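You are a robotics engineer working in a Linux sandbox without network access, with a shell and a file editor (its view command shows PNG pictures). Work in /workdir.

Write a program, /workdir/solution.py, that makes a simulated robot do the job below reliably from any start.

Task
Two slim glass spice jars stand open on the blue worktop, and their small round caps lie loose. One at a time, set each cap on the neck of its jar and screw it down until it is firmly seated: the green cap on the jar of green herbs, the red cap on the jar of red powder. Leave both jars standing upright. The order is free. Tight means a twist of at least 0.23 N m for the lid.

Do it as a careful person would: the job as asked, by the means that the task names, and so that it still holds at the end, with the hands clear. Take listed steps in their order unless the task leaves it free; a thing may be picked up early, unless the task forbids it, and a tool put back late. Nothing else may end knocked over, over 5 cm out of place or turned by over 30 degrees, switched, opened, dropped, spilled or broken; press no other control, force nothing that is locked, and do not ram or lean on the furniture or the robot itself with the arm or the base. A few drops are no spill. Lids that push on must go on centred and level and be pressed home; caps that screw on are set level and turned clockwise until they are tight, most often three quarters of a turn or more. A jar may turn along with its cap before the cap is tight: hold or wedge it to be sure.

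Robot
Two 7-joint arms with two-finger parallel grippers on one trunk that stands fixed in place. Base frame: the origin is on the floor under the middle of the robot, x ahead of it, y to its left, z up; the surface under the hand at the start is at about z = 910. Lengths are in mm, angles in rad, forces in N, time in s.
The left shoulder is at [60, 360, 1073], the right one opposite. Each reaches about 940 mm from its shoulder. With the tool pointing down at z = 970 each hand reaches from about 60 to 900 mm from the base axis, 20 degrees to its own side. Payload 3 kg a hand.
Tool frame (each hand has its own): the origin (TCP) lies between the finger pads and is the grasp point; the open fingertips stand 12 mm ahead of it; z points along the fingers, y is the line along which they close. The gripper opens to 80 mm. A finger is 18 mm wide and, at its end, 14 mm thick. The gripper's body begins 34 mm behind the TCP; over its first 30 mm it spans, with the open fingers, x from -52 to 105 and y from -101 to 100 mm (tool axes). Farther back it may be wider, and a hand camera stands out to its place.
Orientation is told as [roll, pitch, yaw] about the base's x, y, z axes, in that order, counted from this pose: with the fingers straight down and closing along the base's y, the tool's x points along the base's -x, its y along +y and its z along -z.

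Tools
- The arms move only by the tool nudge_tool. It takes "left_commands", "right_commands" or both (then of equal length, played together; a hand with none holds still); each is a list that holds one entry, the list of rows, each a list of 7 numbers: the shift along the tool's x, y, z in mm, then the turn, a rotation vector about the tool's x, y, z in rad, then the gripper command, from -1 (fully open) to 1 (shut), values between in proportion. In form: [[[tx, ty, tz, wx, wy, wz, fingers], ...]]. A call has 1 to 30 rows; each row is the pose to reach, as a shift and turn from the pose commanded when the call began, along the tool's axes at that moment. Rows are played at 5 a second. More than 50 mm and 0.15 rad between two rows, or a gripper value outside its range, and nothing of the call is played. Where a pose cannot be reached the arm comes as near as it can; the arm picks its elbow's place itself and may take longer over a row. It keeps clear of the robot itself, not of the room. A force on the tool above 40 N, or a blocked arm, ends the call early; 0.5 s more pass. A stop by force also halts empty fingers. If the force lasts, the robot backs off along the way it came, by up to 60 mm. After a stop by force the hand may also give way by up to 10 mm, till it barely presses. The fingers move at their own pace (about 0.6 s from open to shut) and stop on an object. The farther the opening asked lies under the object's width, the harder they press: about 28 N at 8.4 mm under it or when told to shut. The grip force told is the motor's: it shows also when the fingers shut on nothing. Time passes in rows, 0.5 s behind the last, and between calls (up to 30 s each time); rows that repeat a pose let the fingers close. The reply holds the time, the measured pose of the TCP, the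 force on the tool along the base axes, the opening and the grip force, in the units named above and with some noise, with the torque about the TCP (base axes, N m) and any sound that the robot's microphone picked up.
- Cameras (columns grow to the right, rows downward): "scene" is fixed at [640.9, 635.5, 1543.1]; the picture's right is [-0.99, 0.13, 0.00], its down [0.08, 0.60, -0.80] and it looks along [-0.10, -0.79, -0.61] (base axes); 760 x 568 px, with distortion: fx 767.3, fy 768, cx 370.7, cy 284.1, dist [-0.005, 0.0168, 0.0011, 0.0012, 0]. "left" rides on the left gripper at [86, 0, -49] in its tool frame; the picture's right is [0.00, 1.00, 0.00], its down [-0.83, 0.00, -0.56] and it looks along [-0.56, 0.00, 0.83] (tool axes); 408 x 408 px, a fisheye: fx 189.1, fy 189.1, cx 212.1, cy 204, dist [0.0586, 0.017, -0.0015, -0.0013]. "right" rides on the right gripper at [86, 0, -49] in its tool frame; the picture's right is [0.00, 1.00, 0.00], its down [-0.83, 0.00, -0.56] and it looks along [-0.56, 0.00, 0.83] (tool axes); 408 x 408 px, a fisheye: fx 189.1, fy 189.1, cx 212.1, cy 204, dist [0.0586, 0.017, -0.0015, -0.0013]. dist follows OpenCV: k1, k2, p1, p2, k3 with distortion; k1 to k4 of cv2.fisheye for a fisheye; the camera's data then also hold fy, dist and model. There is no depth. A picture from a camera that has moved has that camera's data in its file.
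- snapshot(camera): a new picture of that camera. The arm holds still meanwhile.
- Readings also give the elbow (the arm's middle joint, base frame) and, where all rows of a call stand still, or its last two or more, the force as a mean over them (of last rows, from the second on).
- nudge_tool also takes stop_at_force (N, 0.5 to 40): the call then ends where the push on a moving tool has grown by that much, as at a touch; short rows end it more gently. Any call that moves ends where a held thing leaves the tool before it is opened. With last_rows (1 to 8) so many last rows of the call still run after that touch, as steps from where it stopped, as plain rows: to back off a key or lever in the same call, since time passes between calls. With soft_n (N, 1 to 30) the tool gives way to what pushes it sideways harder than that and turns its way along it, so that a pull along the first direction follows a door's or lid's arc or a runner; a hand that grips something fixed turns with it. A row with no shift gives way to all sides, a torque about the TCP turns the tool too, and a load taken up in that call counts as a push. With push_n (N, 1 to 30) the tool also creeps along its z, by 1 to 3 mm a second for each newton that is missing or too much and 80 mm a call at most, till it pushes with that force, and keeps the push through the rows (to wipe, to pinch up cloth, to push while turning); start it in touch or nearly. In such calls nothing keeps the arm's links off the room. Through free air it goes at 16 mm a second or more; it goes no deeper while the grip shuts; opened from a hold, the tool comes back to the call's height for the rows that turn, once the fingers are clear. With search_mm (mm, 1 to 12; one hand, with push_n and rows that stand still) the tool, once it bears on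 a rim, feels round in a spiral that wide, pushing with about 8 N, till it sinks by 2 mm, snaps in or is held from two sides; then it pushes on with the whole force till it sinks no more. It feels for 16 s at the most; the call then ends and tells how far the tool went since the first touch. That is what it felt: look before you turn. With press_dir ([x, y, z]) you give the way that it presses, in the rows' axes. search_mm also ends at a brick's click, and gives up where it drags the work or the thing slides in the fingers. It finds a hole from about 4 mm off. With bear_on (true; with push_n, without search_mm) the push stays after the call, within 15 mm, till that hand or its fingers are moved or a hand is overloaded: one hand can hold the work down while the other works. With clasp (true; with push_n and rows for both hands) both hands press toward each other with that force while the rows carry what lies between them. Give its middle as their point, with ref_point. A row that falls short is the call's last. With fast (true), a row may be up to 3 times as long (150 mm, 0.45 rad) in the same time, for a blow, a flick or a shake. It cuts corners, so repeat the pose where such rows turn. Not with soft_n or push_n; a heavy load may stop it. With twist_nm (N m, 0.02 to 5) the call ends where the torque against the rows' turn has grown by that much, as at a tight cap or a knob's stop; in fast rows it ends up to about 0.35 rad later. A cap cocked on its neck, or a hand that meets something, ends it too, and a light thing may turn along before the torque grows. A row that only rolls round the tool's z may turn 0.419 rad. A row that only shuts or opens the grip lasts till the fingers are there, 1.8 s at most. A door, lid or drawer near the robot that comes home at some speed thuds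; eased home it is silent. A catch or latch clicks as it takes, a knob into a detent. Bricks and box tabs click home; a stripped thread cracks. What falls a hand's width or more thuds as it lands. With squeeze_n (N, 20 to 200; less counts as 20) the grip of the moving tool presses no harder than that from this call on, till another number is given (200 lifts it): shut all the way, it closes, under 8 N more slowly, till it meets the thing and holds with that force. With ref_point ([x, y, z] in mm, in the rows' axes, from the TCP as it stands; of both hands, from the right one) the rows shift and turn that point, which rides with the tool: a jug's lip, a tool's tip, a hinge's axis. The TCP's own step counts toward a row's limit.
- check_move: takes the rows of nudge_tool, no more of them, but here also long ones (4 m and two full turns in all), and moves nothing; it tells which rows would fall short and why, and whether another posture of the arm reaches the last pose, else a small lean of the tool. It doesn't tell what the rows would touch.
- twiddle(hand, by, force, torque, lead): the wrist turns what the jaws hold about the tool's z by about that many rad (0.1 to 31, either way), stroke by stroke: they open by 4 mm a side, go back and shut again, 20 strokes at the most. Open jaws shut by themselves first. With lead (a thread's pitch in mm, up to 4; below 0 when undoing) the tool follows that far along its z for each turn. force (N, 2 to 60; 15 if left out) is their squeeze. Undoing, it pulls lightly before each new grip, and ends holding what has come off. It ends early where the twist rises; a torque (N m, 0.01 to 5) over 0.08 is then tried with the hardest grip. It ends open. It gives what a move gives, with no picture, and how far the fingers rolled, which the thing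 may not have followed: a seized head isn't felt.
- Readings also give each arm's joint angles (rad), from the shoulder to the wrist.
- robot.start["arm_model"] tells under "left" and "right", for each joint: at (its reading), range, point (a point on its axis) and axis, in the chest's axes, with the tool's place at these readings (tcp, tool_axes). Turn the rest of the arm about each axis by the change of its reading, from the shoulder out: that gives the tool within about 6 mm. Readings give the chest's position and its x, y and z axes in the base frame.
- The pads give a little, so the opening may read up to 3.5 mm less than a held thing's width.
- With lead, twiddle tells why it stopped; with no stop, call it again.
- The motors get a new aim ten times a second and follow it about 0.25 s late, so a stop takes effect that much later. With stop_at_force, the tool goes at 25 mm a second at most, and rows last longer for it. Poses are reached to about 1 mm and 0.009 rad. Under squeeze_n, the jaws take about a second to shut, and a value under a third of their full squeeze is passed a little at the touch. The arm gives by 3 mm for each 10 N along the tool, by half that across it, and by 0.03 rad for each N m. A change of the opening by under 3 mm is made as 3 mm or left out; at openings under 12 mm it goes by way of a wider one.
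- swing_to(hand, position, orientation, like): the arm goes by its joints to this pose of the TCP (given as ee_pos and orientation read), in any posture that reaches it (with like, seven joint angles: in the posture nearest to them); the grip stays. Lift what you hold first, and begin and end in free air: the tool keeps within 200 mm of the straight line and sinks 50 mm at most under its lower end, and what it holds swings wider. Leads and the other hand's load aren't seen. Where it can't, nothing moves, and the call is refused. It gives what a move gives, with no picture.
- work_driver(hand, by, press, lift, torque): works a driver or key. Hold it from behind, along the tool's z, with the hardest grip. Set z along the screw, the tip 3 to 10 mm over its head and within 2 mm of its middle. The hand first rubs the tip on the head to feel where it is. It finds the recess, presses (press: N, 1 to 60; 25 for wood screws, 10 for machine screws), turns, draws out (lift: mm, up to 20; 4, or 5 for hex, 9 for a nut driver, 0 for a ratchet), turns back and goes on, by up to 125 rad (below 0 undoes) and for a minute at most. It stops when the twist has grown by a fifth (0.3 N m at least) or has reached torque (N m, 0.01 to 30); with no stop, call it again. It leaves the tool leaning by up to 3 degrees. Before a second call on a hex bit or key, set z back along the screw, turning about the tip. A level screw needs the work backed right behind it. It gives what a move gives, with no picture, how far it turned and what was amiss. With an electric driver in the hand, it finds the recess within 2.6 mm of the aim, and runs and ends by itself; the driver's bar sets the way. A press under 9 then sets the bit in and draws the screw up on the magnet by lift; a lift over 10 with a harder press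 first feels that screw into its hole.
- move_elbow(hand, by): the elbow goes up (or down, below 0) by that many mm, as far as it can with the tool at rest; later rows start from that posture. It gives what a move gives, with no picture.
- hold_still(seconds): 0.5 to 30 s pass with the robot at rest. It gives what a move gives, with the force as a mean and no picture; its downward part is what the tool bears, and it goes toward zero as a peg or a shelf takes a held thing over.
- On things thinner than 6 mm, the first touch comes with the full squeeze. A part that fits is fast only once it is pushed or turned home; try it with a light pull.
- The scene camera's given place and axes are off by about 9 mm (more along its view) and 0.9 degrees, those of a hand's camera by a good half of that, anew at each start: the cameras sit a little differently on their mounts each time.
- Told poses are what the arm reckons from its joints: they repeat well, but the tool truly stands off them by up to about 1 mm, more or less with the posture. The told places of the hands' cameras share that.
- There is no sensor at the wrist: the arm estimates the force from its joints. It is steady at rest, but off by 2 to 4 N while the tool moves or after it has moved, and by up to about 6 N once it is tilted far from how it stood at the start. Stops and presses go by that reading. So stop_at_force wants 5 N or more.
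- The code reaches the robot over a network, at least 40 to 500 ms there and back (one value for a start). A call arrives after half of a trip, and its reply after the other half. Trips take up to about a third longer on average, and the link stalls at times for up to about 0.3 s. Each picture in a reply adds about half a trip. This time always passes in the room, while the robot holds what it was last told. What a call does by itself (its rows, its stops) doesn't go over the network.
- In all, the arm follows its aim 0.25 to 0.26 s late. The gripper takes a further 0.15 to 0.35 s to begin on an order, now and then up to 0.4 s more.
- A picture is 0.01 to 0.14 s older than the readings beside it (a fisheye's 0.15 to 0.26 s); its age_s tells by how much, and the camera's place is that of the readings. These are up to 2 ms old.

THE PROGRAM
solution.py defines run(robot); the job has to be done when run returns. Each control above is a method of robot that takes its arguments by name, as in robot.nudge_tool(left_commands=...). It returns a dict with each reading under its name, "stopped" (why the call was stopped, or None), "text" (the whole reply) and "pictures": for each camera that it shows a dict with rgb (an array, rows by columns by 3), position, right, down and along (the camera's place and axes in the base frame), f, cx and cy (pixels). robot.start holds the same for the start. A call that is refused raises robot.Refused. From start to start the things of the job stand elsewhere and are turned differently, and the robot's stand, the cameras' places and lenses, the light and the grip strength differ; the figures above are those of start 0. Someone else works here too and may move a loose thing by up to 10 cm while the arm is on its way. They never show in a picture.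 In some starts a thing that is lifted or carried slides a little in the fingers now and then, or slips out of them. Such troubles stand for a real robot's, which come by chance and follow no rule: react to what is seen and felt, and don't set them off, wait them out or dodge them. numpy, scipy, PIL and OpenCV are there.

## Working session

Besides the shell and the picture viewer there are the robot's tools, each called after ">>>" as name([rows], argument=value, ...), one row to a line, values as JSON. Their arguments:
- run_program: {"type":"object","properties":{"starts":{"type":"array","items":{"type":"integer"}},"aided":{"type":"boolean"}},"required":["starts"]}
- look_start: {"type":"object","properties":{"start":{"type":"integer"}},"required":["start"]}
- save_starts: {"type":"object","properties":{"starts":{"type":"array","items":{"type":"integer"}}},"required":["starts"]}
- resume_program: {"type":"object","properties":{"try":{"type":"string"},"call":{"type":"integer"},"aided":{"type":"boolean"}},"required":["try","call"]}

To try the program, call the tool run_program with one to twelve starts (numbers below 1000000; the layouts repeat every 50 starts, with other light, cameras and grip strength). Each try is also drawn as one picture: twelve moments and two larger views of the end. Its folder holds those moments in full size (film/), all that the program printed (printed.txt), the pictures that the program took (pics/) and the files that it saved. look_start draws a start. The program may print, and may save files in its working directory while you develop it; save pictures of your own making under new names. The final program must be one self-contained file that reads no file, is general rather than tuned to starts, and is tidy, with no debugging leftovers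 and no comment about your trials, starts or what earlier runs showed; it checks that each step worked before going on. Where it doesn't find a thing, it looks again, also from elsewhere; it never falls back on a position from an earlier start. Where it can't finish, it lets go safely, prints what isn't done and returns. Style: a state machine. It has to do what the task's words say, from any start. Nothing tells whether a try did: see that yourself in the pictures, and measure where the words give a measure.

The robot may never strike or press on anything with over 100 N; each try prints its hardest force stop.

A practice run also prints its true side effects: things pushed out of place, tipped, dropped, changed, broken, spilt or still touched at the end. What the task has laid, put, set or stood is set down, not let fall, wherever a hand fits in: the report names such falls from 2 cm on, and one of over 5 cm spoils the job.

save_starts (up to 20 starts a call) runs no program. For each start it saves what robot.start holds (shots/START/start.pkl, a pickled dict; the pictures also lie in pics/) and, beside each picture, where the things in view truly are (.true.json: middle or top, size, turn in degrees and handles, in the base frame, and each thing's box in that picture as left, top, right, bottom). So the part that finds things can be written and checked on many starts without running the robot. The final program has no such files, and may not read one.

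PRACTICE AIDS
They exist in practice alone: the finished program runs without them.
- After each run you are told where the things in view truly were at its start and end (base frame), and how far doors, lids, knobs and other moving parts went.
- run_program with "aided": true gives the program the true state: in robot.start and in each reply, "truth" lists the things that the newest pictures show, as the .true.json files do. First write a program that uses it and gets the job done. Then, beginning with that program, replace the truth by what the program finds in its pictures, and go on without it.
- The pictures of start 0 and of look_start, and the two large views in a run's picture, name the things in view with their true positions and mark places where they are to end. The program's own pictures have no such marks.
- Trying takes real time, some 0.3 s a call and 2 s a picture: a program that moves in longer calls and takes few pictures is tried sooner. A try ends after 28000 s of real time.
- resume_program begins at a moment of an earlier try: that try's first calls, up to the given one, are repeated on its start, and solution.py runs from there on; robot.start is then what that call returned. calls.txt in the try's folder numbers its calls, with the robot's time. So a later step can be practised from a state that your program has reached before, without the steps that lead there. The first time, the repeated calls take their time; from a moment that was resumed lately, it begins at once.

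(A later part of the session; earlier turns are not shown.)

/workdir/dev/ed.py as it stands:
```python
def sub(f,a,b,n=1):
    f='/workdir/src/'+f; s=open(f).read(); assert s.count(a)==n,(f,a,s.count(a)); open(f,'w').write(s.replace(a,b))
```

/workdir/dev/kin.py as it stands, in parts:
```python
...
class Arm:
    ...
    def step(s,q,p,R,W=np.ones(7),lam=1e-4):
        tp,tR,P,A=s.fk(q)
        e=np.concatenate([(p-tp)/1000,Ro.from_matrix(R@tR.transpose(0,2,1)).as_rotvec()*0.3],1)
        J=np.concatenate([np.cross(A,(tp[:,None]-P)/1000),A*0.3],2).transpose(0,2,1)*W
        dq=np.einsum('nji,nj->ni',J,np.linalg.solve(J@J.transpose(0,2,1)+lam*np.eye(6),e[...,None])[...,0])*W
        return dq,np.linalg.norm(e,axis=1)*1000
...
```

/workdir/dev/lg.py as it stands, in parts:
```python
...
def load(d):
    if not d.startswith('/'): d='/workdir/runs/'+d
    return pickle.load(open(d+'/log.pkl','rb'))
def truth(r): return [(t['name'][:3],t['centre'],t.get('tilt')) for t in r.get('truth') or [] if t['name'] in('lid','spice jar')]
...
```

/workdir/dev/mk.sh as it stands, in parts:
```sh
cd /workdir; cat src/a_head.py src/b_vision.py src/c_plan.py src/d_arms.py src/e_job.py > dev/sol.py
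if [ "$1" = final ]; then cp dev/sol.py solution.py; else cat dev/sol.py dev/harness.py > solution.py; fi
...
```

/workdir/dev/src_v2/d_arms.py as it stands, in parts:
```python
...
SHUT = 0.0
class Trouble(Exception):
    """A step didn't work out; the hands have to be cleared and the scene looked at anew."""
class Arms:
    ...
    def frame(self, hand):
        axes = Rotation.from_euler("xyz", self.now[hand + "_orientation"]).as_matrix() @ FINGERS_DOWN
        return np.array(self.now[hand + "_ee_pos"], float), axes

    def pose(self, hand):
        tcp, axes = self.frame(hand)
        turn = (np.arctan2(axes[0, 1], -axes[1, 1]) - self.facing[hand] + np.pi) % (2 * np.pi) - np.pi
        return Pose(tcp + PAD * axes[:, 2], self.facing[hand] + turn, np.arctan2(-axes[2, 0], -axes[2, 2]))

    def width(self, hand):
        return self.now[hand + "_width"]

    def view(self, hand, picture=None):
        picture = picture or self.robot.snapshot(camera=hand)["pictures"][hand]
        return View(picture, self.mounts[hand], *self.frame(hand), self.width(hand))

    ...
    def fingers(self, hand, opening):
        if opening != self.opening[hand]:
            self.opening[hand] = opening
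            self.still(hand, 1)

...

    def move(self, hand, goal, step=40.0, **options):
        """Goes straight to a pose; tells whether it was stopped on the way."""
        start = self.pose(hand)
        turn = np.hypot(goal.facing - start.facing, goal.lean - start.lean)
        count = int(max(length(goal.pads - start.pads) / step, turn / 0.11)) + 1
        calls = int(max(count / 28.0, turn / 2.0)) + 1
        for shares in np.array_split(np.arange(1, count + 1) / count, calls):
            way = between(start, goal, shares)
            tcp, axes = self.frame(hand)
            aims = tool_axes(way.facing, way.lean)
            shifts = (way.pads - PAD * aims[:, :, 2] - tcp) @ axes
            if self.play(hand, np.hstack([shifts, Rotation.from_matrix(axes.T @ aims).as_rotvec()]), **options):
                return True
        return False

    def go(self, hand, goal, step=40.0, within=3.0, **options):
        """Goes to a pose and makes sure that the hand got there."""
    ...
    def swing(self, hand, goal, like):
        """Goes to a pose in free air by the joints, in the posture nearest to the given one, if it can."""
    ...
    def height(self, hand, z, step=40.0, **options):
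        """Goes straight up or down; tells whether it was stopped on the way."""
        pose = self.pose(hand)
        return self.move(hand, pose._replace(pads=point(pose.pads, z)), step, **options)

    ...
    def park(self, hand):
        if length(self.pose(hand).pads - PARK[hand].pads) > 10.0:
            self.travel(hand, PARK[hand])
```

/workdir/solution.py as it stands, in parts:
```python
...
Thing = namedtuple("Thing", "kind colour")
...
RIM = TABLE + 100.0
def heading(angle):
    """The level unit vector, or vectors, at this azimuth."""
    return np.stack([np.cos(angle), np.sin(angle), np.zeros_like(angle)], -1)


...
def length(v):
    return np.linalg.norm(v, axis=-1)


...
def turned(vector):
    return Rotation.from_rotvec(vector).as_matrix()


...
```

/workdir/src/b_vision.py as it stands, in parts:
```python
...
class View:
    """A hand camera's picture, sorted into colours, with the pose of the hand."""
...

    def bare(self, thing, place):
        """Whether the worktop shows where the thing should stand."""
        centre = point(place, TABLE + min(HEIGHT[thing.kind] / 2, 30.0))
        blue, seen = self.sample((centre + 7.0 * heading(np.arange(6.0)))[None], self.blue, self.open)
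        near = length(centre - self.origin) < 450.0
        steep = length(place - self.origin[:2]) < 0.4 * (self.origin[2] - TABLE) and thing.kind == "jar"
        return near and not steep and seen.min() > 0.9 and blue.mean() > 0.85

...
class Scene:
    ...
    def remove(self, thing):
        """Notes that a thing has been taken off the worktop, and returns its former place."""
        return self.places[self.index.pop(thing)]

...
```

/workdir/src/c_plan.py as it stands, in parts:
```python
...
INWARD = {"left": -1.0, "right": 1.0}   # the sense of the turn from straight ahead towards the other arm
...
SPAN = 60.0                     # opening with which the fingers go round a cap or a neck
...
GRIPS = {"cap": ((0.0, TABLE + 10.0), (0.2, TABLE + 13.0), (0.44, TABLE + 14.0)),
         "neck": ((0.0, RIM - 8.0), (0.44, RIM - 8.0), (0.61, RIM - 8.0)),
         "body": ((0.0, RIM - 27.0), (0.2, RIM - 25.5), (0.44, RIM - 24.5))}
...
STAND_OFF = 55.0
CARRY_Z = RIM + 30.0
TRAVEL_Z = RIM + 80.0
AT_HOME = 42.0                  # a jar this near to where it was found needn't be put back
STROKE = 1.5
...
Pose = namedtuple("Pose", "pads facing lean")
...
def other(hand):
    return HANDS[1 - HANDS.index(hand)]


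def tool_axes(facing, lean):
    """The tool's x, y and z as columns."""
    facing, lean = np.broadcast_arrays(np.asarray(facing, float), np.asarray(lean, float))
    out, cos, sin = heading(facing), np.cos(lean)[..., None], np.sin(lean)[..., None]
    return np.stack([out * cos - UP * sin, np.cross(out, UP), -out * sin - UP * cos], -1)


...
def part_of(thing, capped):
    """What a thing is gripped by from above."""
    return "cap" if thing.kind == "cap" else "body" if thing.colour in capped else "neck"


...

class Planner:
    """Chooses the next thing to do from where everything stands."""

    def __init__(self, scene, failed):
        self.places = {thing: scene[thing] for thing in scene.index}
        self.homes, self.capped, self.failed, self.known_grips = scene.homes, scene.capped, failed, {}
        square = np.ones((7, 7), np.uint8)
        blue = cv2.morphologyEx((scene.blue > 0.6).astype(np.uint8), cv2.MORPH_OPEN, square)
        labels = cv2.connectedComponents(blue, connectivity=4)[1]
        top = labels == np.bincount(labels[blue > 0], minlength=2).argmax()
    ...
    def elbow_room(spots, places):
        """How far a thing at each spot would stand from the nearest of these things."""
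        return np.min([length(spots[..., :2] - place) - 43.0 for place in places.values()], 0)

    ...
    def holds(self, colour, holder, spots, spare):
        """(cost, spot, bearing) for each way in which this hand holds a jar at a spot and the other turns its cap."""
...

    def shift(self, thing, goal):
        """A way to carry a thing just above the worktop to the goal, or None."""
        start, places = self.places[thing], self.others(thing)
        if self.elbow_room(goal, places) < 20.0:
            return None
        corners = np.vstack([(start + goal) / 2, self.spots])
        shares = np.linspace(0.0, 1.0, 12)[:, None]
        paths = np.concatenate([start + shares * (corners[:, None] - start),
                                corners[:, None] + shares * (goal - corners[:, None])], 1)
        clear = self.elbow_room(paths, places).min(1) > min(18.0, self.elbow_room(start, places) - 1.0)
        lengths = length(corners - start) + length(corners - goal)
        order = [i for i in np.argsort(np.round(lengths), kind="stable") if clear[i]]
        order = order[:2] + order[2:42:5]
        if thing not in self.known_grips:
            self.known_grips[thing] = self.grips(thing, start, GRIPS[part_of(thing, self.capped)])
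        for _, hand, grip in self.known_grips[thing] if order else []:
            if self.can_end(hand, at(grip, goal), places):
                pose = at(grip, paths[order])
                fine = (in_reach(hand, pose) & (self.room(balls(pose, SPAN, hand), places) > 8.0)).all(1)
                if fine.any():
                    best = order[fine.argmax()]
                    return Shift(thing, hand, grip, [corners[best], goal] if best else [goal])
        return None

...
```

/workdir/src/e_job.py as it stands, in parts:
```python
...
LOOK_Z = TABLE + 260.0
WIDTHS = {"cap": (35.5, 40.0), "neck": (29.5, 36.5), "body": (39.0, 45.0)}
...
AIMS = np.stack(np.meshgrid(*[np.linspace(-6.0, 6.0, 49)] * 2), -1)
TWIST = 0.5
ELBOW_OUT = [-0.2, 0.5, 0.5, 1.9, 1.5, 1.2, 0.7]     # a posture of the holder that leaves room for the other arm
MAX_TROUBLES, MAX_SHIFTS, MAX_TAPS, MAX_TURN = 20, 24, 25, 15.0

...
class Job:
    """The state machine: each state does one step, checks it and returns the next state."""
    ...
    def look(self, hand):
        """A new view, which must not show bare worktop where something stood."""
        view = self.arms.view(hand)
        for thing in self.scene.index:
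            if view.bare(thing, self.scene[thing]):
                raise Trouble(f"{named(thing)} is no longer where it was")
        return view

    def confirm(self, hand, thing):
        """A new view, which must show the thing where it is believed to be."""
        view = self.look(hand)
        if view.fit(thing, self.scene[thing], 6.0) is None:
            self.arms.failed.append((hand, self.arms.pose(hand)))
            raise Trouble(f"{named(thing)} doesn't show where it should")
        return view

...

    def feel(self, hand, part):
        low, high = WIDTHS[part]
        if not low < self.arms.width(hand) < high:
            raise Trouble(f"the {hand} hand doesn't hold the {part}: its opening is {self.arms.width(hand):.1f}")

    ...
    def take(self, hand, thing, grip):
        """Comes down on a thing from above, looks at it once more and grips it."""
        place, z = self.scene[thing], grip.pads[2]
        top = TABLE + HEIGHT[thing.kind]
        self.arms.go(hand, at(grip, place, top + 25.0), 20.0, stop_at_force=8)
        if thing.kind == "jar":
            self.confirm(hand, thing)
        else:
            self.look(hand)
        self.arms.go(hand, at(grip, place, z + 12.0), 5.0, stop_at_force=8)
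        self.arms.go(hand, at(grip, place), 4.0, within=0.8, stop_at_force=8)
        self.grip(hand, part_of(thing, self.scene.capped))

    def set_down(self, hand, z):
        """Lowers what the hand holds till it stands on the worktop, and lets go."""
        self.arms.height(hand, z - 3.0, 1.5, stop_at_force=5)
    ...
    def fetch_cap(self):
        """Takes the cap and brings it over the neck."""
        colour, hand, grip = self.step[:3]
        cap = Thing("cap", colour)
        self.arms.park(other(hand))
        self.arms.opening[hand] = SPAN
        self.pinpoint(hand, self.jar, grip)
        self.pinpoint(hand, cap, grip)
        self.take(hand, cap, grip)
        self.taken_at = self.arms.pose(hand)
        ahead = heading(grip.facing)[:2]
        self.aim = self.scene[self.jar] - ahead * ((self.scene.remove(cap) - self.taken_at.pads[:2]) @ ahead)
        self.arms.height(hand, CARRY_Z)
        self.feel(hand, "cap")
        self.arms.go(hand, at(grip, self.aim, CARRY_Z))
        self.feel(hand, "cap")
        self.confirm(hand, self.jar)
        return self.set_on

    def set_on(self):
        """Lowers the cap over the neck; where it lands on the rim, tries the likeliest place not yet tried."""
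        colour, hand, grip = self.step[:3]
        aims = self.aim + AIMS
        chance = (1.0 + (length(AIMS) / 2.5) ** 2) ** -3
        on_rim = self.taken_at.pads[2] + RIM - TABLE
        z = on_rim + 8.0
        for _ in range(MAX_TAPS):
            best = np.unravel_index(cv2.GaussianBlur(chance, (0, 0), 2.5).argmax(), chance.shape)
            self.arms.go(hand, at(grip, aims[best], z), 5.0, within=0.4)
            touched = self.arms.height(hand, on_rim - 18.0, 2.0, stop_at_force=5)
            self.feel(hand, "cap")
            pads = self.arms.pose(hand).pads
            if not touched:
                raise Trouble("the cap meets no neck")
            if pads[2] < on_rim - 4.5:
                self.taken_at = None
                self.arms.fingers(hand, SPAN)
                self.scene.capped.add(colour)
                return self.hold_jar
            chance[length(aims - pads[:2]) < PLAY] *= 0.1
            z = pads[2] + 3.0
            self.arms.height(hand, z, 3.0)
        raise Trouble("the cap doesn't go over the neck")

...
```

```bash
cd /workdir; grep -l search_mm dev/*.py runs/*/solution.py; for d in $(grep -l search_mm runs/*/solution.py); do d=$(dirname $d); echo == $d; grep -n "search_mm" $d/solution.py | cut -c1-220; tail -n 12 $d/printed.txt | cut -c1-260; done 2>&1 | head -70; cd dev; python lg.py 035_start25 86 104 | cut -c1-230 | grep set_on; python lg.py 035_start34 140 175 | grep set_on | tail -4 | cut -c1-230
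```

```text
dev/e5.py
dev/e6.py
runs/008_start1/solution.py
runs/009_start1/solution.py
runs/010_start1/solution.py
runs/012_start0/solution.py
runs/012_start3/solution.py
runs/015_start3/solution.py
runs/016_start0/solution.py
runs/016_start1/solution.py
runs/016_start2/solution.py
runs/016_start4/solution.py
runs/016_start5/solution.py
runs/016_start6/solution.py
runs/017_start0/solution.py
runs/018_start0/solution.py
runs/019_start5/solution.py
runs/020_start6/solution.py
runs/021_start0/solution.py
runs/021_start10/solution.py
runs/021_start11/solution.py
runs/021_start12/solution.py
runs/021_start13/solution.py
runs/021_start14/solution.py
runs/021_start15/solution.py
runs/021_start5/solution.py
runs/021_start6/solution.py
runs/021_start7/solution.py
runs/021_start8/solution.py
runs/021_start9/solution.py
runs/022_start1/solution.py
runs/022_start7/solution.py
runs/023_start1/solution.py
runs/023_start7/solution.py
== runs/008_start1
60:                b.rows(h,[[0,0,0,0,0,0,1]]*3,push_n=8,search_mm=5); b.brief(h,' search',jar); print(b.last['stopped'])
 touch t 59.0 [666.8, -98.6, 1021.6] [0.0, -0.005, 1.807] F [1.2, 0.4, 2.1] T [-0.02, 0.16, 0.03] w 40.6 40.9 q7 -1.333 [('spi', [666.0, -94.0, 960.0], 106.0, 0), ('lid', [667.0, -100.0, 1024.0], 11.0, 16)] stopped in row 8 (right hand): the force on the tool 
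 push t 60.6 [666.6, -98.5, 1021.3] [-0.007, -0.005, 1.807] F [1.8, -0.2, 7.3] T [0.11, -0.02, -0.01] w 40.6 41.5 q7 -1.332 [('spi', [666.0, -94.0, 960.0], 106.0, 0), ('lid', [667.0, -100.0, 1023.0], 11.0, 15)]  []
 search t 77.4 [663.3, -94.9, 1022.1] [-0.009, -0.004, 1.785] F [1.9, 0.6, 7.3] T [-0.01, -0.07, -0.08] w 40.6 40.0 q7 -1.304 [('spi', [663.0, -93.0, 961.0], 105.0, 3), ('lid', [664.0, -96.0, 1024.0], 9.0, 15)]  ['the right tool went since the first touch: [-3
None
 up t 78.8 [663.3, -95.1, 1035.2] [0.011, 0.005, 1.796] F [-0.1, 0.3, -2.5] T [0.06, 0.04, -0.16] w 40.6 40.8 q7 -1.312 [('spi', [665.0, -94.0, 960.0], 105.0, 0), ('lid', [664.0, -96.0, 1037.0], 9.0, 16)]  []
neck t 90.4 [664.0, -94.2, 1004.8] [-0.004, -0.44, 0.349] F [-2.0, 0.8, 1.2] T [-0.06, -0.14, -0.12] w 79.7 0.0 q7 0.227 [('spi', [665.0, -94.0, 960.0], 105.0, 0)]  []
grip t 92.3 [664.1, -94.3, 1005.1] [0.0, -0.441, 0.345] F [-2.0, 0.7, 3.7] T [-0.13, -0.18, 0.02] w 33.3 43.1 q7 0.223 [('spi', [665.0, -94.0, 960.0], 105.0, 0)]  []
lift t 93.2 [663.9, -94.7, 1008.0] [0.001, -0.44, 0.345] F [-1.8, 0.5, -0.9] T [-0.05, -0.16, -0.07] w 33.3 43.1 q7 0.216 [('spi', [664.0, -94.0, 963.0], 105.0, 1)]  []
moved t 95.7 [573.7, -185.7, 1010.0] [-0.002, -0.433, 0.356] F [-2.3, -1.0, -1.6] T [0.18, -0.17, -0.05] w 33.3 43.0 q7 -0.091 [('spi', [574.0, -185.0, 965.0], 106.0, 1)]  []
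down t 97.4 [574.4, -184.8, 1005.4] [0.003, -0.434, 0.347] F [-1.5, 0.3, 0.6] T [0.01, -0.02, -0.04] w 33.3 43.4 q7 -0.082 [('spi', [574.0, -184.0, 960.0], 105.0, 1)] stopped in row 5 (right hand): the force on the tool changed by as much as was asked; the  []
open t 98.9 [574.3, -184.7, 1005.4] [0.002, -0.434, 0.347] F [-1.3, 0.3, 0.1] T [0.02, -0.06, -0.05] w 80.0 0.1 q7 -0.079 [('spi', [574.0, -184.0, 960.0], 105.0, 0)]  []
up t 100.1 [573.0, -184.1, 1103.9] [0.002, -0.436, 0.349] F [-0.3, 1.4, 1.4] T [-0.18, 0.15, -0.18] w 80.0 0.0 q7 -0.101 [('spi', [574.0, -184.0, 960.0], 105.0, 0)]  []
== runs/009_start1
60:                b.rows(h,[[0,0,0,0,0,0,1]]*3,push_n=8,search_mm=5); b.brief(h,' search',jar)
 touch t 82.4 [669.7, -97.5, 1025.5] [0.002, 0.007, 1.801] F [-1.2, -1.1, 1.2] T [0.1, 0.03, 0.01] w 38.4 43.4 q7 -1.319 [('spi', [670.0, -94.0, 960.0], 106.0, 0), ('lid', [670.0, -98.0, 1019.0], 13.0, 1)]  the force on the tool changed []
 push t 84.0 [670.0, -96.5, 1025.2] [-0.002, 0.002, 1.803] F [-2.8, -0.9, 9.0] T [0.1, 0.05, 0.02] w 38.4 42.9 q7 -1.321 [('spi', [670.0, -93.0, 960.0], 106.0, 1), ('lid', [670.0, -97.0, 1019.0], 13.0, 1)]  []
 search t 100.8 [671.7, -91.6, 1025.2] [-0.003, -0.005, 1.775] F [-3.2, 1.0, 6.9] T [-0.02, 0.0, -0.06] w 38.4 43.2 q7 -1.292 [('spi', [672.0, -91.0, 961.0], 105.0, 4), ('lid', [672.0, -92.0, 1019.0], 12.0, 0)]  ['the right tool went since the first touch: [1.
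above(3.5, 0) t 103.6 [673.4, -94.4, 1035.6] [0.005, 0.007, 1.798] F [-1.5, 0.5, -1.3] T [0.08, -0.08, -0.03] w 38.4 43.3 q7 -1.314 [('spi', [670.0, -94.0, 960.0], 105.0, 0), ('lid', [673.0, -95.0, 1030.0], 13.0, 1)]  []
 touch t 105.4 [673.6, -93.8, 1025.2] [0.003, 0.002, 1.799] F [-1.5, -1.9, 0.4] T [0.2, -0.15, 0.0] w 38.4 43.0 q7 -1.316 [('spi', [670.0, -94.0, 960.0], 105.0, 0), ('lid', [674.0, -94.0, 1019.0], 13.0, 0)]  the force on the tool changed []
 push t 106.9 [673.8, -93.4, 1025.1] [0.003, 0.0, 1.799] F [-2.1, -2.2, 7.4] T [0.22, 0.03, 0.06] w 38.4 42.8 q7 -1.316 [('spi', [670.0, -94.0, 960.0], 105.0, 0), ('lid', [674.0, -94.0, 1019.0], 13.0, 0)]  []
 search t 123.7 [676.9, -97.0, 1025.8] [-0.002, -0.007, 1.79] F [-1.8, 2.1, 7.5] T [0.22, 0.05, 0.03] w 38.4 43.1 q7 -1.318 [('spi', [672.0, -95.0, 960.0], 105.0, 2), ('lid', [677.0, -97.0, 1020.0], 13.0, 0)]  ['the right tool went since the first touch: [2.9,
above(0, 5) t 126.5 [671.4, -89.0, 1035.9] [0.002, 0.003, 1.799] F [-0.2, -1.8, 0.2] T [0.22, -0.13, -0.1] w 38.4 42.5 q7 -1.306 [('spi', [671.0, -94.0, 960.0], 105.0, 0), ('lid', [671.0, -89.0, 1030.0], 13.0, 0)]  []
 touch t 128.3 [671.6, -89.0, 1025.1] [0.0, -0.005, 1.798] F [0.2, -0.5, 1.1] T [0.16, -0.03, -0.08] w 38.4 43.4 q7 -1.309 [('spi', [671.0, -94.0, 960.0], 105.0, 0), ('lid', [672.0, -89.0, 1019.0], 13.0, 0)]  the force on the tool changed []
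 push t 129.9 [671.8, -89.0, 1025.0] [0.0, -0.002, 1.799] F [-0.8, -1.1, 7.9] T [0.03, 0.03, -0.1] w 38.4 42.8 q7 -1.307 [('spi', [671.0, -94.0, 960.0], 105.0, 0), ('lid', [672.0, -89.0, 1019.0], 13.0, 0)]  []
 search t 146.7 [676.6, -88.2, 1025.8] [0.002, -0.003, 1.799] F [-3.1, 1.6, 8.6] T [-0.28, 0.15, -0.17] w 38.4 42.4 q7 -1.309 [('spi', [673.0, -94.0, 961.0], 105.0, 2), ('lid', [677.0, -88.0, 1020.0], 13.0, 0)]  ['the right tool went since the first touch: [4.
 up t 147.9 [676.6, -89.7, 1035.5] [0.0, -0.005, 1.8] F [-0.5, 1.4, 0.4] T [-0.04, -0.03, -0.03] w 38.4 43.3 q7 -1.312 [('spi', [671.0, -93.0, 960.0], 105.0, 0), ('lid', [677.0, -90.0, 1030.0], 13.0, 0)]  []
== runs/010_start1
80:                b.rows(h,[[0,0,0,0,0,0,1]]*3,push_n=8,search_mm=5,press_dir=dn); line(h,' search')
stroke t 89.2 [562.7, 24.9, 1013.6] F [-2.0, 1.6, 4.7] Tz 0.16 -0.32 w 38.1 [('spi', [561.0, 24.0, 960.0], 160.0, 0), ('lid', [561.0, 24.0, 1006.0], 73.0, 0)]  []
 unload t 90.6 [562.7, 25.0, 1013.6] F [-1.3, 1.3, 2.5] Tz 0.13 -0.28 w 38.1 [('spi', [561.0, 24.0, 960.0], 161.0, 0), ('lid', [561.0, 24.0, 1006.0], 73.0, 0)]  []
 open t 91.8 [562.3, 25.0, 1012.6] F [-0.6, 1.0, 0.2] Tz 0.14 -0.3 w 56.0 [('spi', [561.0, 24.0, 960.0], 161.0, 0), ('lid', [561.0, 24.0, 1006.0], 73.0, 0)]  []
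 back t 94.8 [560.1, 25.4, 1012.5] F [-0.5, -0.5, 0.0] Tz 0.05 -0.3 w 56.0 [('spi', [561.0, 24.0, 960.0], 161.0, 0), ('lid', [561.0, 24.0, 1006.0], 73.0, 0)]  []
 shut t 96.5 [560.5, 25.7, 1012.9] F [-0.4, -0.6, -0.1] Tz 0.05 -0.26 w 38.4 [('spi', [561.0, 24.0, 960.0], 161.0, 0), ('lid', [561.0, 24.0, 1006.0], 73.0, 0)]  []
stroke t 100.0 [562.9, 24.7, 1012.1] F [-2.8, 1.7, 4.0] Tz 0.26 -0.56 w 38.4 [('spi', [561.0, 24.0, 960.0], 160.0, 0), ('lid', [561.0, 24.0, 1005.0], -12.0, 0)]  []
 unload t 101.4 [562.8, 24.7, 1012.1] F [-2.0, 0.5, 2.3] Tz 0.27 -0.55 w 38.4 [('spi', [561.0, 24.0, 960.0], 160.0, 0), ('lid', [561.0, 24.0, 1005.0], -12.0, 0)]  []
 open t 102.4 [562.8, 24.7, 1011.1] F [-0.8, 0.5, 0.2] Tz 0.1 -0.29 w 56.3 [('spi', [561.0, 24.0, 960.0], 161.0, 0), ('lid', [561.0, 24.0, 1005.0], -12.0, 0)]  []
 back t 105.3 [561.1, 25.1, 1011.9] F [-0.1, 1.0, 1.0] Tz -0.09 -0.41 w 56.3 [('spi', [561.0, 24.0, 960.0], 161.0, 0), ('lid', [561.0, 24.0, 1005.0], -12.0, 0)]  []
 shut t 107.2 [560.3, 25.4, 1012.0] F [0.5, 0.3, 1.0] Tz -0.06 -0.38 w 37.8 [('spi', [561.0, 24.0, 960.0], 161.0, 0), ('lid', [561.0, 24.0, 1005.0], -12.0, 0)]  []
stroke t 108.9 [561.3, 25.5, 1011.6] F [0.8, -1.4, 1.6] Tz 0.01 -0.32 w 37.8 [('spi', [562.0, 24.0, 960.0], 159.0, 0), ('lid', [562.0, 24.0, 1005.0], -27.0, 0)] the torque grew by the amount asked; the []
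stopped in row 4 (left hand): the torque grew by the amount asked; the commanded pose is now the measured one
== runs/012_start0
928:                self.arms.still(CAPPER, 3, push_n=8, search_mm=5, press_dir=self.arms.downward(CAPPER))
shift: the green cap doesn't show where it should
shift: the green jar doesn't show where it should
total 4.914770557606985 0.032983737349705944
total 4.830298592793765 0.038432273658241645
Both caps are on tight.
== runs/012_start3
928:                self.arms.still(CAPPER, 3, push_n=8, search_mm=5, press_dir=self.arms.downward(CAPPER))
total 4.926811085193556 0.14115080734984398
shift: the red jar doesn't show where it should
choose: no way found to get at the jars and caps
total 4.742821121077638 0.15700181667991764
Both caps are on tight.
== runs/015_start3
928:                self.arms.still(CAPPER, 3, push_n=8, search_mm=5, press_dir=self.arms.downward(CAPPER))
== runs/016_start0
928:                self.arms.still(CAPPER, 3, push_n=8, search_mm=5, press_dir=self.arms.downward(CAPPER))
jar l 0,-1,-42/0 -0,-0,-42/0 0,-1,-43/0 0,-1,-43/0 -0,-1,-43/1 1,-1,-42/0 0,-1,-43/0 1,-1,-43/0
cap r -0,-1,-5/0 -0,-0,-5/1 -0,0,-5/0 -0,0,-6/0 -1,-0,-6/1 -0,-0,-5/1 0,-0,-5/1 -1,0,-5/0
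trouble the right hand didn't get to its place: stopped in row 4 (right hand): the held thing left the tool; the commanded pose is now the measured one
== runs/016_start1
928:                self.arms.still(CAPPER, 3, push_n=8, search_mm=5, press_dir=self.arms.downward(CAPPER))
jar l 0,-0,-42/0 0,0,-42/0 0,1,-42/1 1,0,-43/0 1,0,-43/1 0,0,-42/0 1,1,-42/0 1,1,-42/0
cap r 0,0,-5/0 -0,0,-5/0 -0,0,-5/0 0,-0,-4/0 -0,1,-5/0 -0,0,-5/0 -0,-0,-5/1 -0,-0,-5/0
jar r -1,-1,-42/0 -1,0,-42/0 -1,-1,-43/1 -1,-0,-42/0 -2,0,-42/0 -1,-0,-42/0 -1,-0,-42/0 -1,-0,-42/0
cap l -1,-0,-5/0 -1,-0,-4/0 -0,-0,-5/1 -1,-1,-4/1 0,-0,-4/0 0,-0,-5/0 -1,-0,-5/1 0,-1,-5/0
== runs/016_start2
167 set_on/go l t303 [ 425.4 -211.  1028. ] F [-1.  0.  0.] w 37.7  lid[426,-210,1022] 
168 set_on/go l t304 [ 425.2 -211.2 1028.2] F [-0.  0. -0.] w 37.7  lid[426,-210,1023] 
169 set_on/height l t306 [ 424.6 -211.6 1013.3] F [-0.  0.  2.] w 37.7 row 9 (left hand): touch as w spi[426,-210,960] lid[426,-210,1008] 
170 set_on/fingers l t307 [ 424.7 -211.6 1013.4] F [0. 1. 1.] w 59.7  spi[421,-207,960] lid[421,-207,1007] 
```

```bash
cd /workdir/dev; cat > q8.py <<'EOF'
from lg import *
import glob,os,re
for d in sorted(sum([glob.glob('/workdir/runs/%s_start*'%a) for a in sys.argv[1:]],[])):
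    L=load(d); o=''
    for i,(name,k,r,st,ex) in enumerate(L[1:],1):
        h='left' if 'left_commands' in k else 'right'
        if st[:3]==['fetch_cap','take','grip']: g=r[h+'_ee_pos'][2]-3.5-910; f=r[h+'_ft_force'][2]
        if st[:2]==['set_on','fingers']:
            p=np.array(r[h+'_ee_pos']); tj=lambda r:[np.array(t['centre'][:2]) for t in r.get('truth') or [] if t['name']=='lid' and np.linalg.norm(t['centre'][:2]-p[:2])<20]
            a,b=tj(L[i-1][2]),tj(r)
            o+=' | %s grip %.1f F%.0f seat %.1f jump %s'%(h[0],g,f,L[i-1][2][h+'_ee_pos'][2]-3.5-1007.5,'%.0f'%np.linalg.norm(a[0]-b[0]) if a and b else '?')
    print(os.path.basename(d),o)
EOF
python q8.py 035
```

```text
035_start13  | r grip 9.6 F0 seat 0.6 jump 0 | r grip 10.0 F-3 seat 0.8 jump 1
035_start23  | l grip 9.9 F2 seat 0.7 jump 1 | r grip 9.8 F-0 seat 0.6 jump 1
035_start24  | l grip 10.0 F-0 seat 1.0 jump 0 | l grip 10.1 F-0 seat 0.8 jump 0
035_start25  | r grip 10.3 F-0 seat 3.5 jump 4 | l grip 10.1 F1 seat 1.2 jump 0
035_start26  | l grip 10.3 F2 seat 2.4 jump 0 | r grip 10.2 F3 seat 1.1 jump 1
035_start27  | l grip 11.0 F2 seat 1.6 jump 1 | r grip 9.4 F0 seat 0.5 jump 1
035_start28  | r grip 9.9 F1 seat 0.6 jump 0 | l grip 9.8 F1 seat 2.8 jump 1
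035_start29  | r grip 9.8 F1 seat 0.8 jump 0 | r grip 9.7 F-1 seat 0.8 jump 1
035_start30  | l grip 10.1 F-1 seat 1.0 jump 1 | r grip 10.1 F2 seat 1.4 jump 0
035_start31  | r grip 10.1 F1 seat 1.0 jump 1 | l grip 9.8 F1 seat 1.0 jump 0
035_start32  | r grip 10.3 F-0 seat 1.0 jump 0 | r grip 10.3 F-1 seat 1.2 jump 0
035_start34  | r grip 10.2 F1 seat 1.2 jump 1 | l grip 10.2 F1 seat 2.3 jump 6
```

```bash
cd /workdir/dev; cat > q9.py <<'EOF'
from lg import *
import glob,os
n=0
for d in sorted(glob.glob('/workdir/runs/0*_start*')):
    if not os.path.exists(d+'/log.pkl'): continue
    try: L=load(d)
    except Exception: continue
    if len(L)<30 or not L[0][2].get('truth'): continue
    n+=1; known=[]; tcps=[]; out=[]
    for i,e in enumerate(L):
        r=e[2]
        for h in('left','right'):
            if h+'_ee_pos' in r: tcps.append(np.array(r[h+'_ee_pos']))
        for t in truth(r):
            c=np.array(t[1])
            if any(k[0]==t[0] and np.linalg.norm(k[1]-c)<14 for k in known): continue
            near=min(np.linalg.norm(p-c) for p in tcps[-8:])<70
            if not near and sum(k[0]==t[0] for k in known)>=2: out.append((i,t))
            known.append((t[0],c))
    if out: print(os.path.basename(d),out[:3])
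print(n)
EOF
python q9.py
```

```text
Traceback (most recent call last):
  File "/workdir/dev/q9.py", line 8, in <module>
    if len(L)<30 or not L[0][2].get('truth'): continue
                        ~~~~^^^
IndexError: tuple index out of range
```

```bash
cd /workdir/dev; sed -i 's/if len(L)<30 or not/if len(L)<30 or len(L[0])<4 or not/' q9.py; python q9.py
```

```text
47
```

```bash
cd /workdir/dev; ls ../runs/021_start9/pics | tail -6; ls ../runs/019_start5/pics ../runs/019_start5/film | head -30; python - <<'EOF'
import cv2,glob,numpy as np
fs=sorted(glob.glob('/workdir/runs/021_start9/pics/*left.png'))[-5:]
cv2.imwrite('z.png',np.hstack([cv2.imread(f) for f in fs]))
EOF
```

```text
128_left.json
128_left.png
132_left.json
132_left.png
149_left.json
149_left.png
../runs/019_start5/film:
00_0s.png
01_6s.png
02_14s.png
03_20s.png
04_26s.png
05_36s.png
06_41s.png
07_50s.png
08_55s.png
09_60s.png
10_65s.png
11_65s.png

../runs/019_start5/pics:
035_left.json
035_left.png
```

View /workdir/dev/z.png

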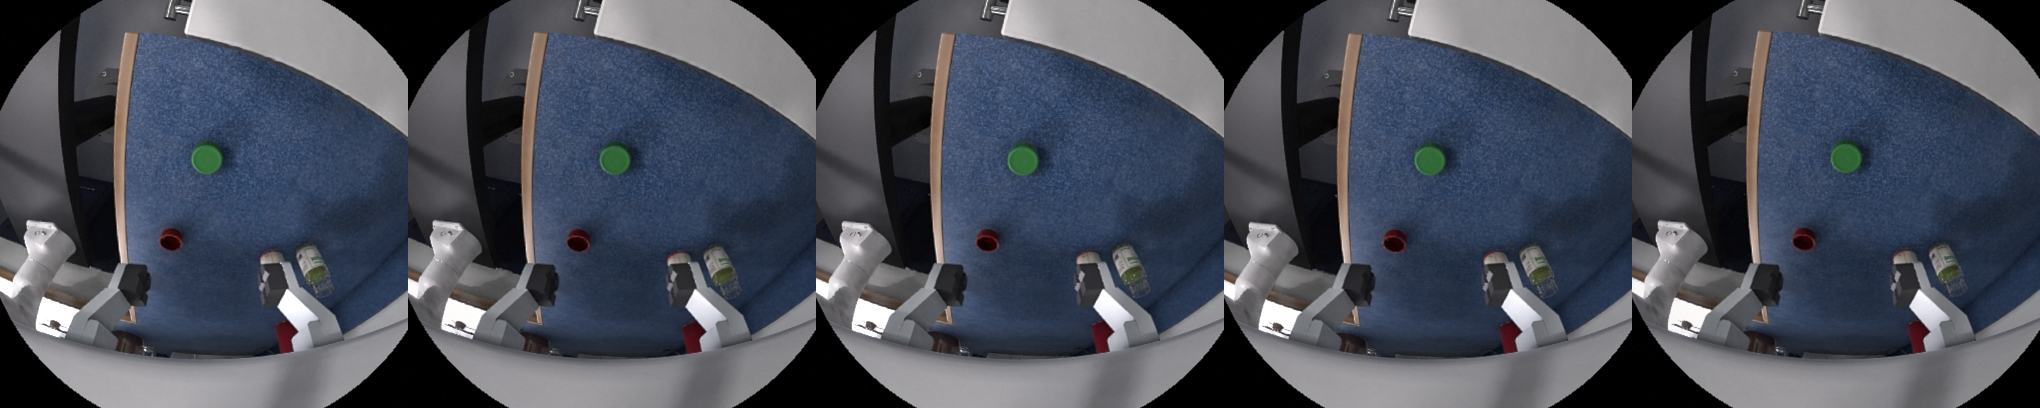

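```bash
cd /workdir/dev; cp -r ../src src_v3; python - <<'EOF'
from ed import sub
sub('d_arms.py','''    def move(self, hand, goal, step=40.0, **options):
        """Goes straight to a pose; tells whether it was stopped on the way."""
        start = self.pose(hand)
        turn = np.hypot(goal.facing - start.facing, goal.lean - start.lean)
''','''    def move(self, hand, goal, step=40.0, roll=0.0, **options):
        """Goes straight to a pose, rolled about the fingers as asked; tells whether it was stopped on the way."""
        start = self.pose(hand)
        rolled = Rotation.from_matrix(tool_axes(start.facing, start.lean).T @ self.frame(hand)[1]).as_rotvec()
        to_roll = np.array([0.0, 0.0, roll]) - rolled
        turn = np.hypot(goal.facing - start.facing, goal.lean - start.lean) + length(to_roll)
''')
sub('d_arms.py','''            aims = tool_axes(way.facing, way.lean)
''','''            aims = tool_axes(way.facing, way.lean) @ turned(rolled + shares[:, None] * to_roll)
''')
sub('c_plan.py','''class Planner:
''','''def meeting(hand, back=0.0):
    """The hand's pose where the two hands pass a cap, pointing at each other."""
    bearing = (INWARD[hand] * np.pi / 2) % (2 * np.pi)
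    return Pose(MEETING - (1.0 + back) * heading(bearing), bearing, -np.pi / 2)


class Planner:
''')
sub('c_plan.py','''AT_HOME = 42.0''','''MEETING = np.array([560.0, 0.0, RIM + 160.0])
AT_HOME = 42.0''')
sub('c_plan.py','''    def shift(self, thing, goal):
''','''    def free_place(self, hand, cap):
        """An upright pose in which this hand can set a cap down in the open, or None."""
        cost = length(self.spots - MEETING[:2]) - 4.0 * np.minimum(self.elbow_room(self.spots, self.places), 100.0)
        grips = (grip for spot in self.spots[np.argsort(cost)]
                 for _, able, grip in self.grips(cap, spot, GRIPS["cap"][:1]) if able == hand)
        return next(grips, None)

    def shift(self, thing, goal):
''')
sub('e_job.py','''    def feel(self, hand, part):
        low, high = WIDTHS[part]
        if not low < self.arms.width(hand) < high:
''','''    def holds(self, hand, part):
        return WIDTHS[part][0] < self.arms.width(hand) < WIDTHS[part][1]

    def feel(self, hand, part):
        if not self.holds(hand, part):
''')
sub('e_job.py','''        """Comes down on a thing from above, looks at it once more and grips it."""''','''        """Comes down on a thing from above, looks at it once more and grips it; returns that view."""''')
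sub('e_job.py','''        if thing.kind == "jar":
            self.confirm(hand, thing)
        else:
            self.look(hand)
''','''        view = self.confirm(hand, thing) if thing.kind == "jar" else self.look(hand)
''')
sub('e_job.py','''        self.grip(hand, part_of(thing, self.scene.capped))

''','''        self.grip(hand, part_of(thing, self.scene.capped))
        return view

''')
sub('e_job.py','''        self.take(hand, cap, grip)
        self.taken_at = self.arms.pose(hand)
        ahead = heading(grip.facing)[:2]
        self.aim = self.scene[self.jar] - ahead * ((self.scene.remove(cap) - self.taken_at.pads[:2]) @ ahead)
        self.arms.height(hand, CARRY_Z)
        self.feel(hand, "cap")
''','''        view = self.take(hand, cap, grip)
        self.taken_at, place, ahead = self.arms.pose(hand), self.scene.remove(cap), heading(grip.facing)[:2]
        self.aim = self.scene[self.jar] - ahead * ((place - self.taken_at.pads[:2]) @ ahead)
        self.arms.height(hand, CARRY_Z)
        self.feel(hand, "cap")
        if view.upside_down(place):
            return self.turn_over
''')
sub('e_job.py','''    def set_on(self):
''','''    def turn_over(self):
        """Passes a cap that lay upside down to the other hand, which sets it down the right way up."""
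        giver, taker = self.step.hand, other(self.step.hand)
        goal = Planner(self.scene, self.arms.failed).free_place(taker, Thing("cap", self.step.colour))
        if goal is None:
            raise Trouble("there is no free place for the cap")
        self.arms.height(giver, LOOK_Z)
        self.arms.opening[taker] = SPAN
        for hand, back in ((giver, 0.0), (taker, STAND_OFF)):
            self.arms.swing(hand, meeting(hand, 2 * back), ELBOW_OUT)
            self.arms.go(hand, meeting(hand, back), within=0.8, roll=CROSSED)
        if not self.arms.move(taker, meeting(taker), 5.0, roll=CROSSED, stop_at_force=8):
            self.arms.fingers(taker, SHUT)
        if self.holds(taker, "cap"):
            self.step, self.taken_at = self.step._replace(hand=taker), goal
        empty = other(self.step.hand)
        self.arms.fingers(empty, SPAN)
        self.arms.move(empty, meeting(empty, 2 * STAND_OFF), 15.0, roll=CROSSED)
        self.arms.park(empty)
        self.arms.go(self.step.hand, Pose(MEETING, np.pi, 0.0))
        if empty == taker:
            raise Trouble(f"the {taker} hand didn't get the cap")
        return self.recover

    def set_on(self):
''')
sub('e_job.py','''TWIST = 0.5
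''','''TWIST = 0.5
CROSSED = np.pi / 4  # with both hands rolled by this much, their fingers fit round one cap
''')
sub('b_vision.py','''    def bare(self, thing, place):
''','''    def upside_down(self, place):
        return False

    def bare(self, thing, place):
''')
EOF
sh mk.sh; cat >> ../solution.py <<'EOF'
_n = [0]
def _ud(self, place):
    _n[0] += 1
    if _n[0] > 2: raise SystemExit
    return True
View.upside_down = _ud
Job.hold_jar = Job.leave
_run = run
def run(robot):
    try: _run(robot)
    except SystemExit: pass
EOF
```

```text
1246 solution.py
```

>>> run_program(starts=[1], aided=true)

```text
start 1: the program ran to its end; ended at 104 s after 84 calls; force stops 0; side effects: none; picture: runs/036_start1/film.png
truly, at the start (base frame, mm): spice jar middle [561.0, 24.0, 960.0], turned 161.0 degrees; spice jar middle [669.0, -95.0, 960.0], turned 107.0 degrees; lid middle [468.0, 20.0, 919.0], turned -90.0 degrees; lid middle [468.0, -180.0, 919.0], turned -90.0 degrees; cooker oven dial middle [448.0, 342.0, 857.0], turned to 0.0 degrees (shut 0.0, open 260.0); cooker-side drawer middle [606.0, 80.0, 771.0], slid to 0.0 (shut 0.0, open 380.0); cooker front right knob middle [448.0, 473.0, 857.0], turned to 180.0 degrees (shut 180.0, open 0.0)
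truly, at the end (base frame, mm): spice jar middle [561.0, 24.0, 960.0], turned 161.0 degrees; spice jar middle [669.0, -95.0, 960.0], turned 107.0 degrees; lid middle [516.0, -12.0, 919.0], turned -22.0 degrees; lid middle [468.0, -180.0, 919.0], turned -90.0 degrees; cooker-side drawer middle [606.0, 80.0, 771.0], slid to 0.0 (shut 0.0, open 380.0); batter bowl middle [377.0, -711.0, 978.0], turned -66.0 degrees; cooker oven dial middle [448.0, 342.0, 857.0], turned to 0.0 degrees (shut 0.0, open 260.0)
truly, parts that move: cooker oven dial turns from 0 (shut) to 260 (open) degrees: 0 at the start, 0 to 0 on the way, 0 at the end; cooker-side drawer slides from 0 (shut) to 380 (open) mm: 0 at the start, 0 to 0 on the way, 0 at the end; cooker front right knob turns from 180 (shut) to 0 (open) degrees: 180 at the start, 180 to 180 on the way, 180 at the end; corner drawer slides from 0 (shut) to 380 (open) mm: 0 at the start, 0 to 0 on the way, 0 at the end; cooker back right knob turns from 180 (shut) to 0 (open) degrees: 180 at the start, 180 to 180 on the way, 180 at the end
solution.py:909: UserWarning: Gimbal lock detected. Setting third angle to zero since it is not possible to uniquely determine all angles.
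  state = state()
turn_over: a move of the left hand was refused: row 1 steps farther than a row can; nothing moved
recover: the left hand didn't get to its place: out of reach
recover: a move of the left hand was refused: row 1 steps farther than a row can; nothing moved
recover: a move of the left hand was refused: row 1 steps farther than a row can; nothing moved
recover: a move of the left hand was refused: row 1 steps farther than a row can; nothing moved
recover: a move of the left hand was refused: row 1 steps farther than a row can; nothing moved
recover: a move of the left hand was refused: row 1 steps farther than a row can; nothing moved
recover: a move of the left hand was refused: row 1 steps farther than a row can; nothing moved
recover: a move of the left hand was refused: row 1 steps farther than a row can; nothing moved
recover: a move of the left hand was refused: row 1 steps farther than a row can; nothing moved
recover: a move of the left hand was refused: row 1 steps farther than a row can; nothing moved
recover: a move of the left hand was refused: row 1 steps farther than a row can; nothing moved
recover: a move of the left hand was refused: row 1 steps farther than a row can; nothing moved
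recover: a move of the left hand was refused: row 1 steps farther than a row can; nothing moved
recover: a move of the left hand was refused: row 1 steps farther than a row can; nothing moved
recover: a move of the left hand was refused: row 1 steps farther than a row can; nothing moved
recover: a move of the left hand was refused: row 1 steps farther than a row can; nothing moved
recover: a move of the left hand was refused: row 1 steps farther than a row can; nothing moved
recover: a move of the left hand was refused: row 1 steps farther than a row can; nothing moved
recover: a move of the left hand was refused: row 1 steps farther than a row can; nothing moved
leave: a move of the left hand was refused: row 1 steps farther than a row can; nothing moved
leave: a move of the left hand was refused: row 1 steps farther than a row can; nothing moved
leave: a move of the left hand was refused: row 1 steps farther than a row can; nothing moved
Not screwed on: green and red
```

```bash
cd /workdir/dev; python - <<'EOF'
from lg import *
np.set_printoptions(precision=2)
L=load('036_start1')
for i,(n,k,r,st,ex) in enumerate(L):
    if st[:1] in(['turn_over'],['recover']):
        h=k.get('hand') or ('left' if 'left_commands' in k else 'right')
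        rows=np.array(k[h+'_commands'][0]) if n=='nudge_tool' else np.zeros((1,7))
        print(i,'/'.join(st[:3]),h[0],r[h+'_ee_pos'],r[h+'_orientation'],r[h+'_width'],np.array(r[h+'_joint angles']),len(rows),rows[-1][:6],(r['stopped'] or '')[:60],[l[:120] for l in r['text'].split('\n') if not l.startswith(('left','right','chest','time','stopped','stops so'))] or '',[t for t in truth(r) if t[0]=='lid' and t[1][2]>930])
EOF
```

```text
32 turn_over/height/move l [466.9, 20.4, 1174.1] [0.0, 0.002, -2.353] 38.1 [ 0.02 -0.13  0.64  1.92  0.08  1.32 -1.72] 4 [   0.26    0.   -130.     -0.     -0.      0.  ]   [('lid', [467.0, 21.0, 1171.0], 0)]
33 turn_over/swing l [560.0, 4.3, 1169.5] [-0.283, 1.571, 1.286] 38.1 [-0.51  0.07  0.86  2.15  1.74  1.26  0.9 ] 1 [0. 0. 0. 0. 0. 0.]   [('lid', [560.0, 0.0, 1170.0], 90)]
34 turn_over/go/move l [556.6, 0.5, 1169.9] [-1.574, 1.367, 1.639] 38.1 [-1.09 -1.31  1.57  1.88  2.59 -0.27  1.68] 17 [ 0.13  3.49  3.7   1.64 -0.17  0.16]   [('lid', [561.0, 1.0, 1171.0], 90)]
35 turn_over/go/move l [557.0, 1.6, 1170.0] [-1.58, 1.337, 1.848] 38.1 [-1.23 -1.31  1.58  1.62  2.85 -0.57  1.38] 16 [ 0.53  3.3   3.33  1.48 -0.46  0.15]   [('lid', [561.0, 2.0, 1170.0], 90)]
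36 recover/clear_hands/height l [556.6, 1.3, 1039.8] [2.759, 1.571, -0.098] 38.1 [-1.24 -1.51  1.75  1.67  2.79 -0.56  1.93] 14 [-126.47   30.12   -0.28    0.      0.     -0.23]   [('lid', [561.0, 2.0, 1040.0], 90)]
37 recover/clear_hands/go l [550.2, 4.5, 1040.1] [-0.007, 1.468, -2.842] 38.1 [-1.24 -1.4   1.77  1.67  2.85 -0.57  1.8 ] 15 [  3.68 -42.92 -80.49   0.4   -1.53  -0.39]   [('lid', [554.0, 5.0, 1040.0], 84)]
38 recover/clear_hands/go l [547.4, 6.8, 1040.1] [0.016, 1.421, -2.819] 38.1 [-1.23 -1.35  1.78  1.69  2.85 -0.57  1.77] 15 [ -4.28 -39.7  -74.34   0.35  -1.44  -0.39]   [('lid', [551.0, 8.0, 1040.0], 81)]
39 recover/clear_hands/let_go_of_jar l [547.6, 6.9, 1040.0] [0.017, 1.421, -2.817] 80.0 [-1.23 -1.35  1.78  1.69  2.85 -0.57  1.77] 1 [0. 0. 0. 0. 0. 0.]  ['heard: thud'] []
40 recover/clear_hands/let_go_of_jar l [528.6, 3.0, 1040.0] [0.016, 1.421, -2.828] 80.0 [-1.18 -1.34  1.78  1.73  2.85 -0.57  1.78] 4 [ -8.14  -0.02 -54.62  -0.    -0.     0.  ]   []
41 recover/clear_hands/height l [528.3, 4.9, 1099.8] [0.002, 1.419, -2.855] 80.0 [-1.16 -1.24  1.7   1.74  2.85 -0.57  1.65] 2 [59.84  0.15 -9.03  0.   -0.    0.  ]   []
42 recover/clear_hands/park l [528.5, 4.9, 1099.7] [0.004, 1.42, -2.854] 80.0 [-1.16 -1.25  1.7   1.74  2.85 -0.57  1.65] 15 [  46.8  -229.57  -41.63    1.27   -0.58   -0.71]   []
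43 recover/clear_hands/park l [528.3, 8.2, 1099.8] [0.004, 1.42, -2.854] 80.0 [-1.15 -1.24  1.69  1.75  2.85 -0.56  1.66] 15 [  46.91 -229.54  -41.92    1.27   -0.58   -0.7 ]   []
44 recover/clear_hands/park l [528.3, 10.9, 1099.9] [0.047, 1.41, -2.803] 80.0 [-1.15 -1.23  1.7   1.75  2.85 -0.57  1.65] 15 [  46.81 -227.93  -42.27    1.27   -0.58   -0.7 ]   []
45 recover/clear_hands/park l [526.6, 14.0, 1099.9] [0.049, 1.41, -2.794] 80.0 [-1.15 -1.23  1.69  1.76  2.85 -0.57  1.66] 15 [  49.78 -234.52  -42.84    1.3    -0.58   -0.75]   []
46 recover/clear_hands/park l [526.5, 16.9, 1099.9] [0.037, 1.402, -2.803] 80.0 [-1.15 -1.22  1.69  1.77  2.85 -0.57  1.65] 15 [  50.17 -232.96  -40.85    1.3    -0.58   -0.75]   []
47 recover/clear_hands/park l [526.2, 19.9, 1100.0] [0.085, 1.4, -2.747] 80.0 [-1.15 -1.22  1.69  1.77  2.85 -0.57  1.65] 15 [  49.5  -231.71  -40.91    1.29   -0.58   -0.76]   []
48 recover/clear_hands/park l [525.0, 23.0, 1100.2] [0.072, 1.391, -2.761] 80.0 [-1.14 -1.21  1.69  1.79  2.85 -0.57  1.65] 15 [  51.53 -230.01  -39.62    1.29   -0.57   -0.75]   []
49 recover/clear_hands/park l [525.0, 26.1, 1100.1] [0.071, 1.391, -2.752] 80.0 [-1.14 -1.21  1.69  1.79  2.85 -0.57  1.65] 15 [  50.65 -228.36  -40.14    1.29   -0.57   -0.76]   []
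50 recover/clear_hands/park l [524.3, 29.0, 1100.6] [0.065, 1.383, -2.759] 80.0 [-1.13 -1.2   1.69  1.8   2.85 -0.57  1.64] 15 [  50.97 -227.16  -38.38    1.28   -0.57   -0.76]   []
51 recover/clear_hands/park l [524.0, 32.0, 1100.5] [0.105, 1.38, -2.711] 80.0 [-1.13 -1.2   1.69  1.81  2.85 -0.57  1.65] 15 [  50.19 -225.63  -39.06    1.28   -0.57   -0.77]   []
52 recover/clear_hands/park l [522.3, 34.6, 1100.6] [0.105, 1.38, -2.711] 80.0 [-1.12 -1.2   1.68  1.82  2.85 -0.56  1.65] 15 [  52.15 -223.93  -37.91    1.28   -0.56   -0.76]   []
53 recover/clear_hands/park l [522.6, 37.7, 1101.4] [0.089, 1.372, -2.717] 80.0 [-1.13 -1.18  1.68  1.82  2.85 -0.57  1.64] 15 [  52.14 -222.37  -37.5     1.28   -0.56   -0.76]   []
54 recover/clear_hands/park l [522.1, 40.7, 1101.6] [0.091, 1.372, -2.716] 80.0 [-1.12 -1.18  1.68  1.83  2.85 -0.56  1.64] 15 [  51.19 -221.33  -36.23    1.26   -0.56   -0.77]   []
55 recover/clear_hands/park l [521.6, 43.2, 1101.8] [0.117, 1.359, -2.681] 80.0 [-1.12 -1.17  1.68  1.84  2.85 -0.57  1.64] 15 [  51.06 -219.74  -36.7     1.27   -0.56   -0.77]   []
56 recover/clear_hands/park l [520.1, 47.0, 1101.6] [0.117, 1.359, -2.672] 80.0 [-1.12 -1.17  1.68  1.84  2.85 -0.57  1.64] 15 [  52.29 -218.33  -35.67    1.26   -0.55   -0.78]   []
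57 recover/clear_hands/park l [520.0, 49.5, 1101.5] [0.101, 1.351, -2.69] 80.0 [-1.12 -1.16  1.68  1.85  2.85 -0.57  1.64] 15 [  52.77 -216.43  -33.69    1.25   -0.55   -0.77]   []
58 recover/clear_hands/park l [519.6, 52.3, 1101.6] [0.139, 1.349, -2.642] 80.0 [-1.12 -1.16  1.68  1.85  2.85 -0.57  1.64] 15 [  51.78 -215.31  -34.87    1.25   -0.55   -0.78]   []
59 recover/clear_hands/park l [518.8, 55.3, 1101.3] [0.139, 1.349, -2.642] 80.0 [-1.11 -1.16  1.67  1.87  2.85 -0.56  1.64] 15 [  53.89 -213.64  -33.29    1.25   -0.54   -0.78]   []
```

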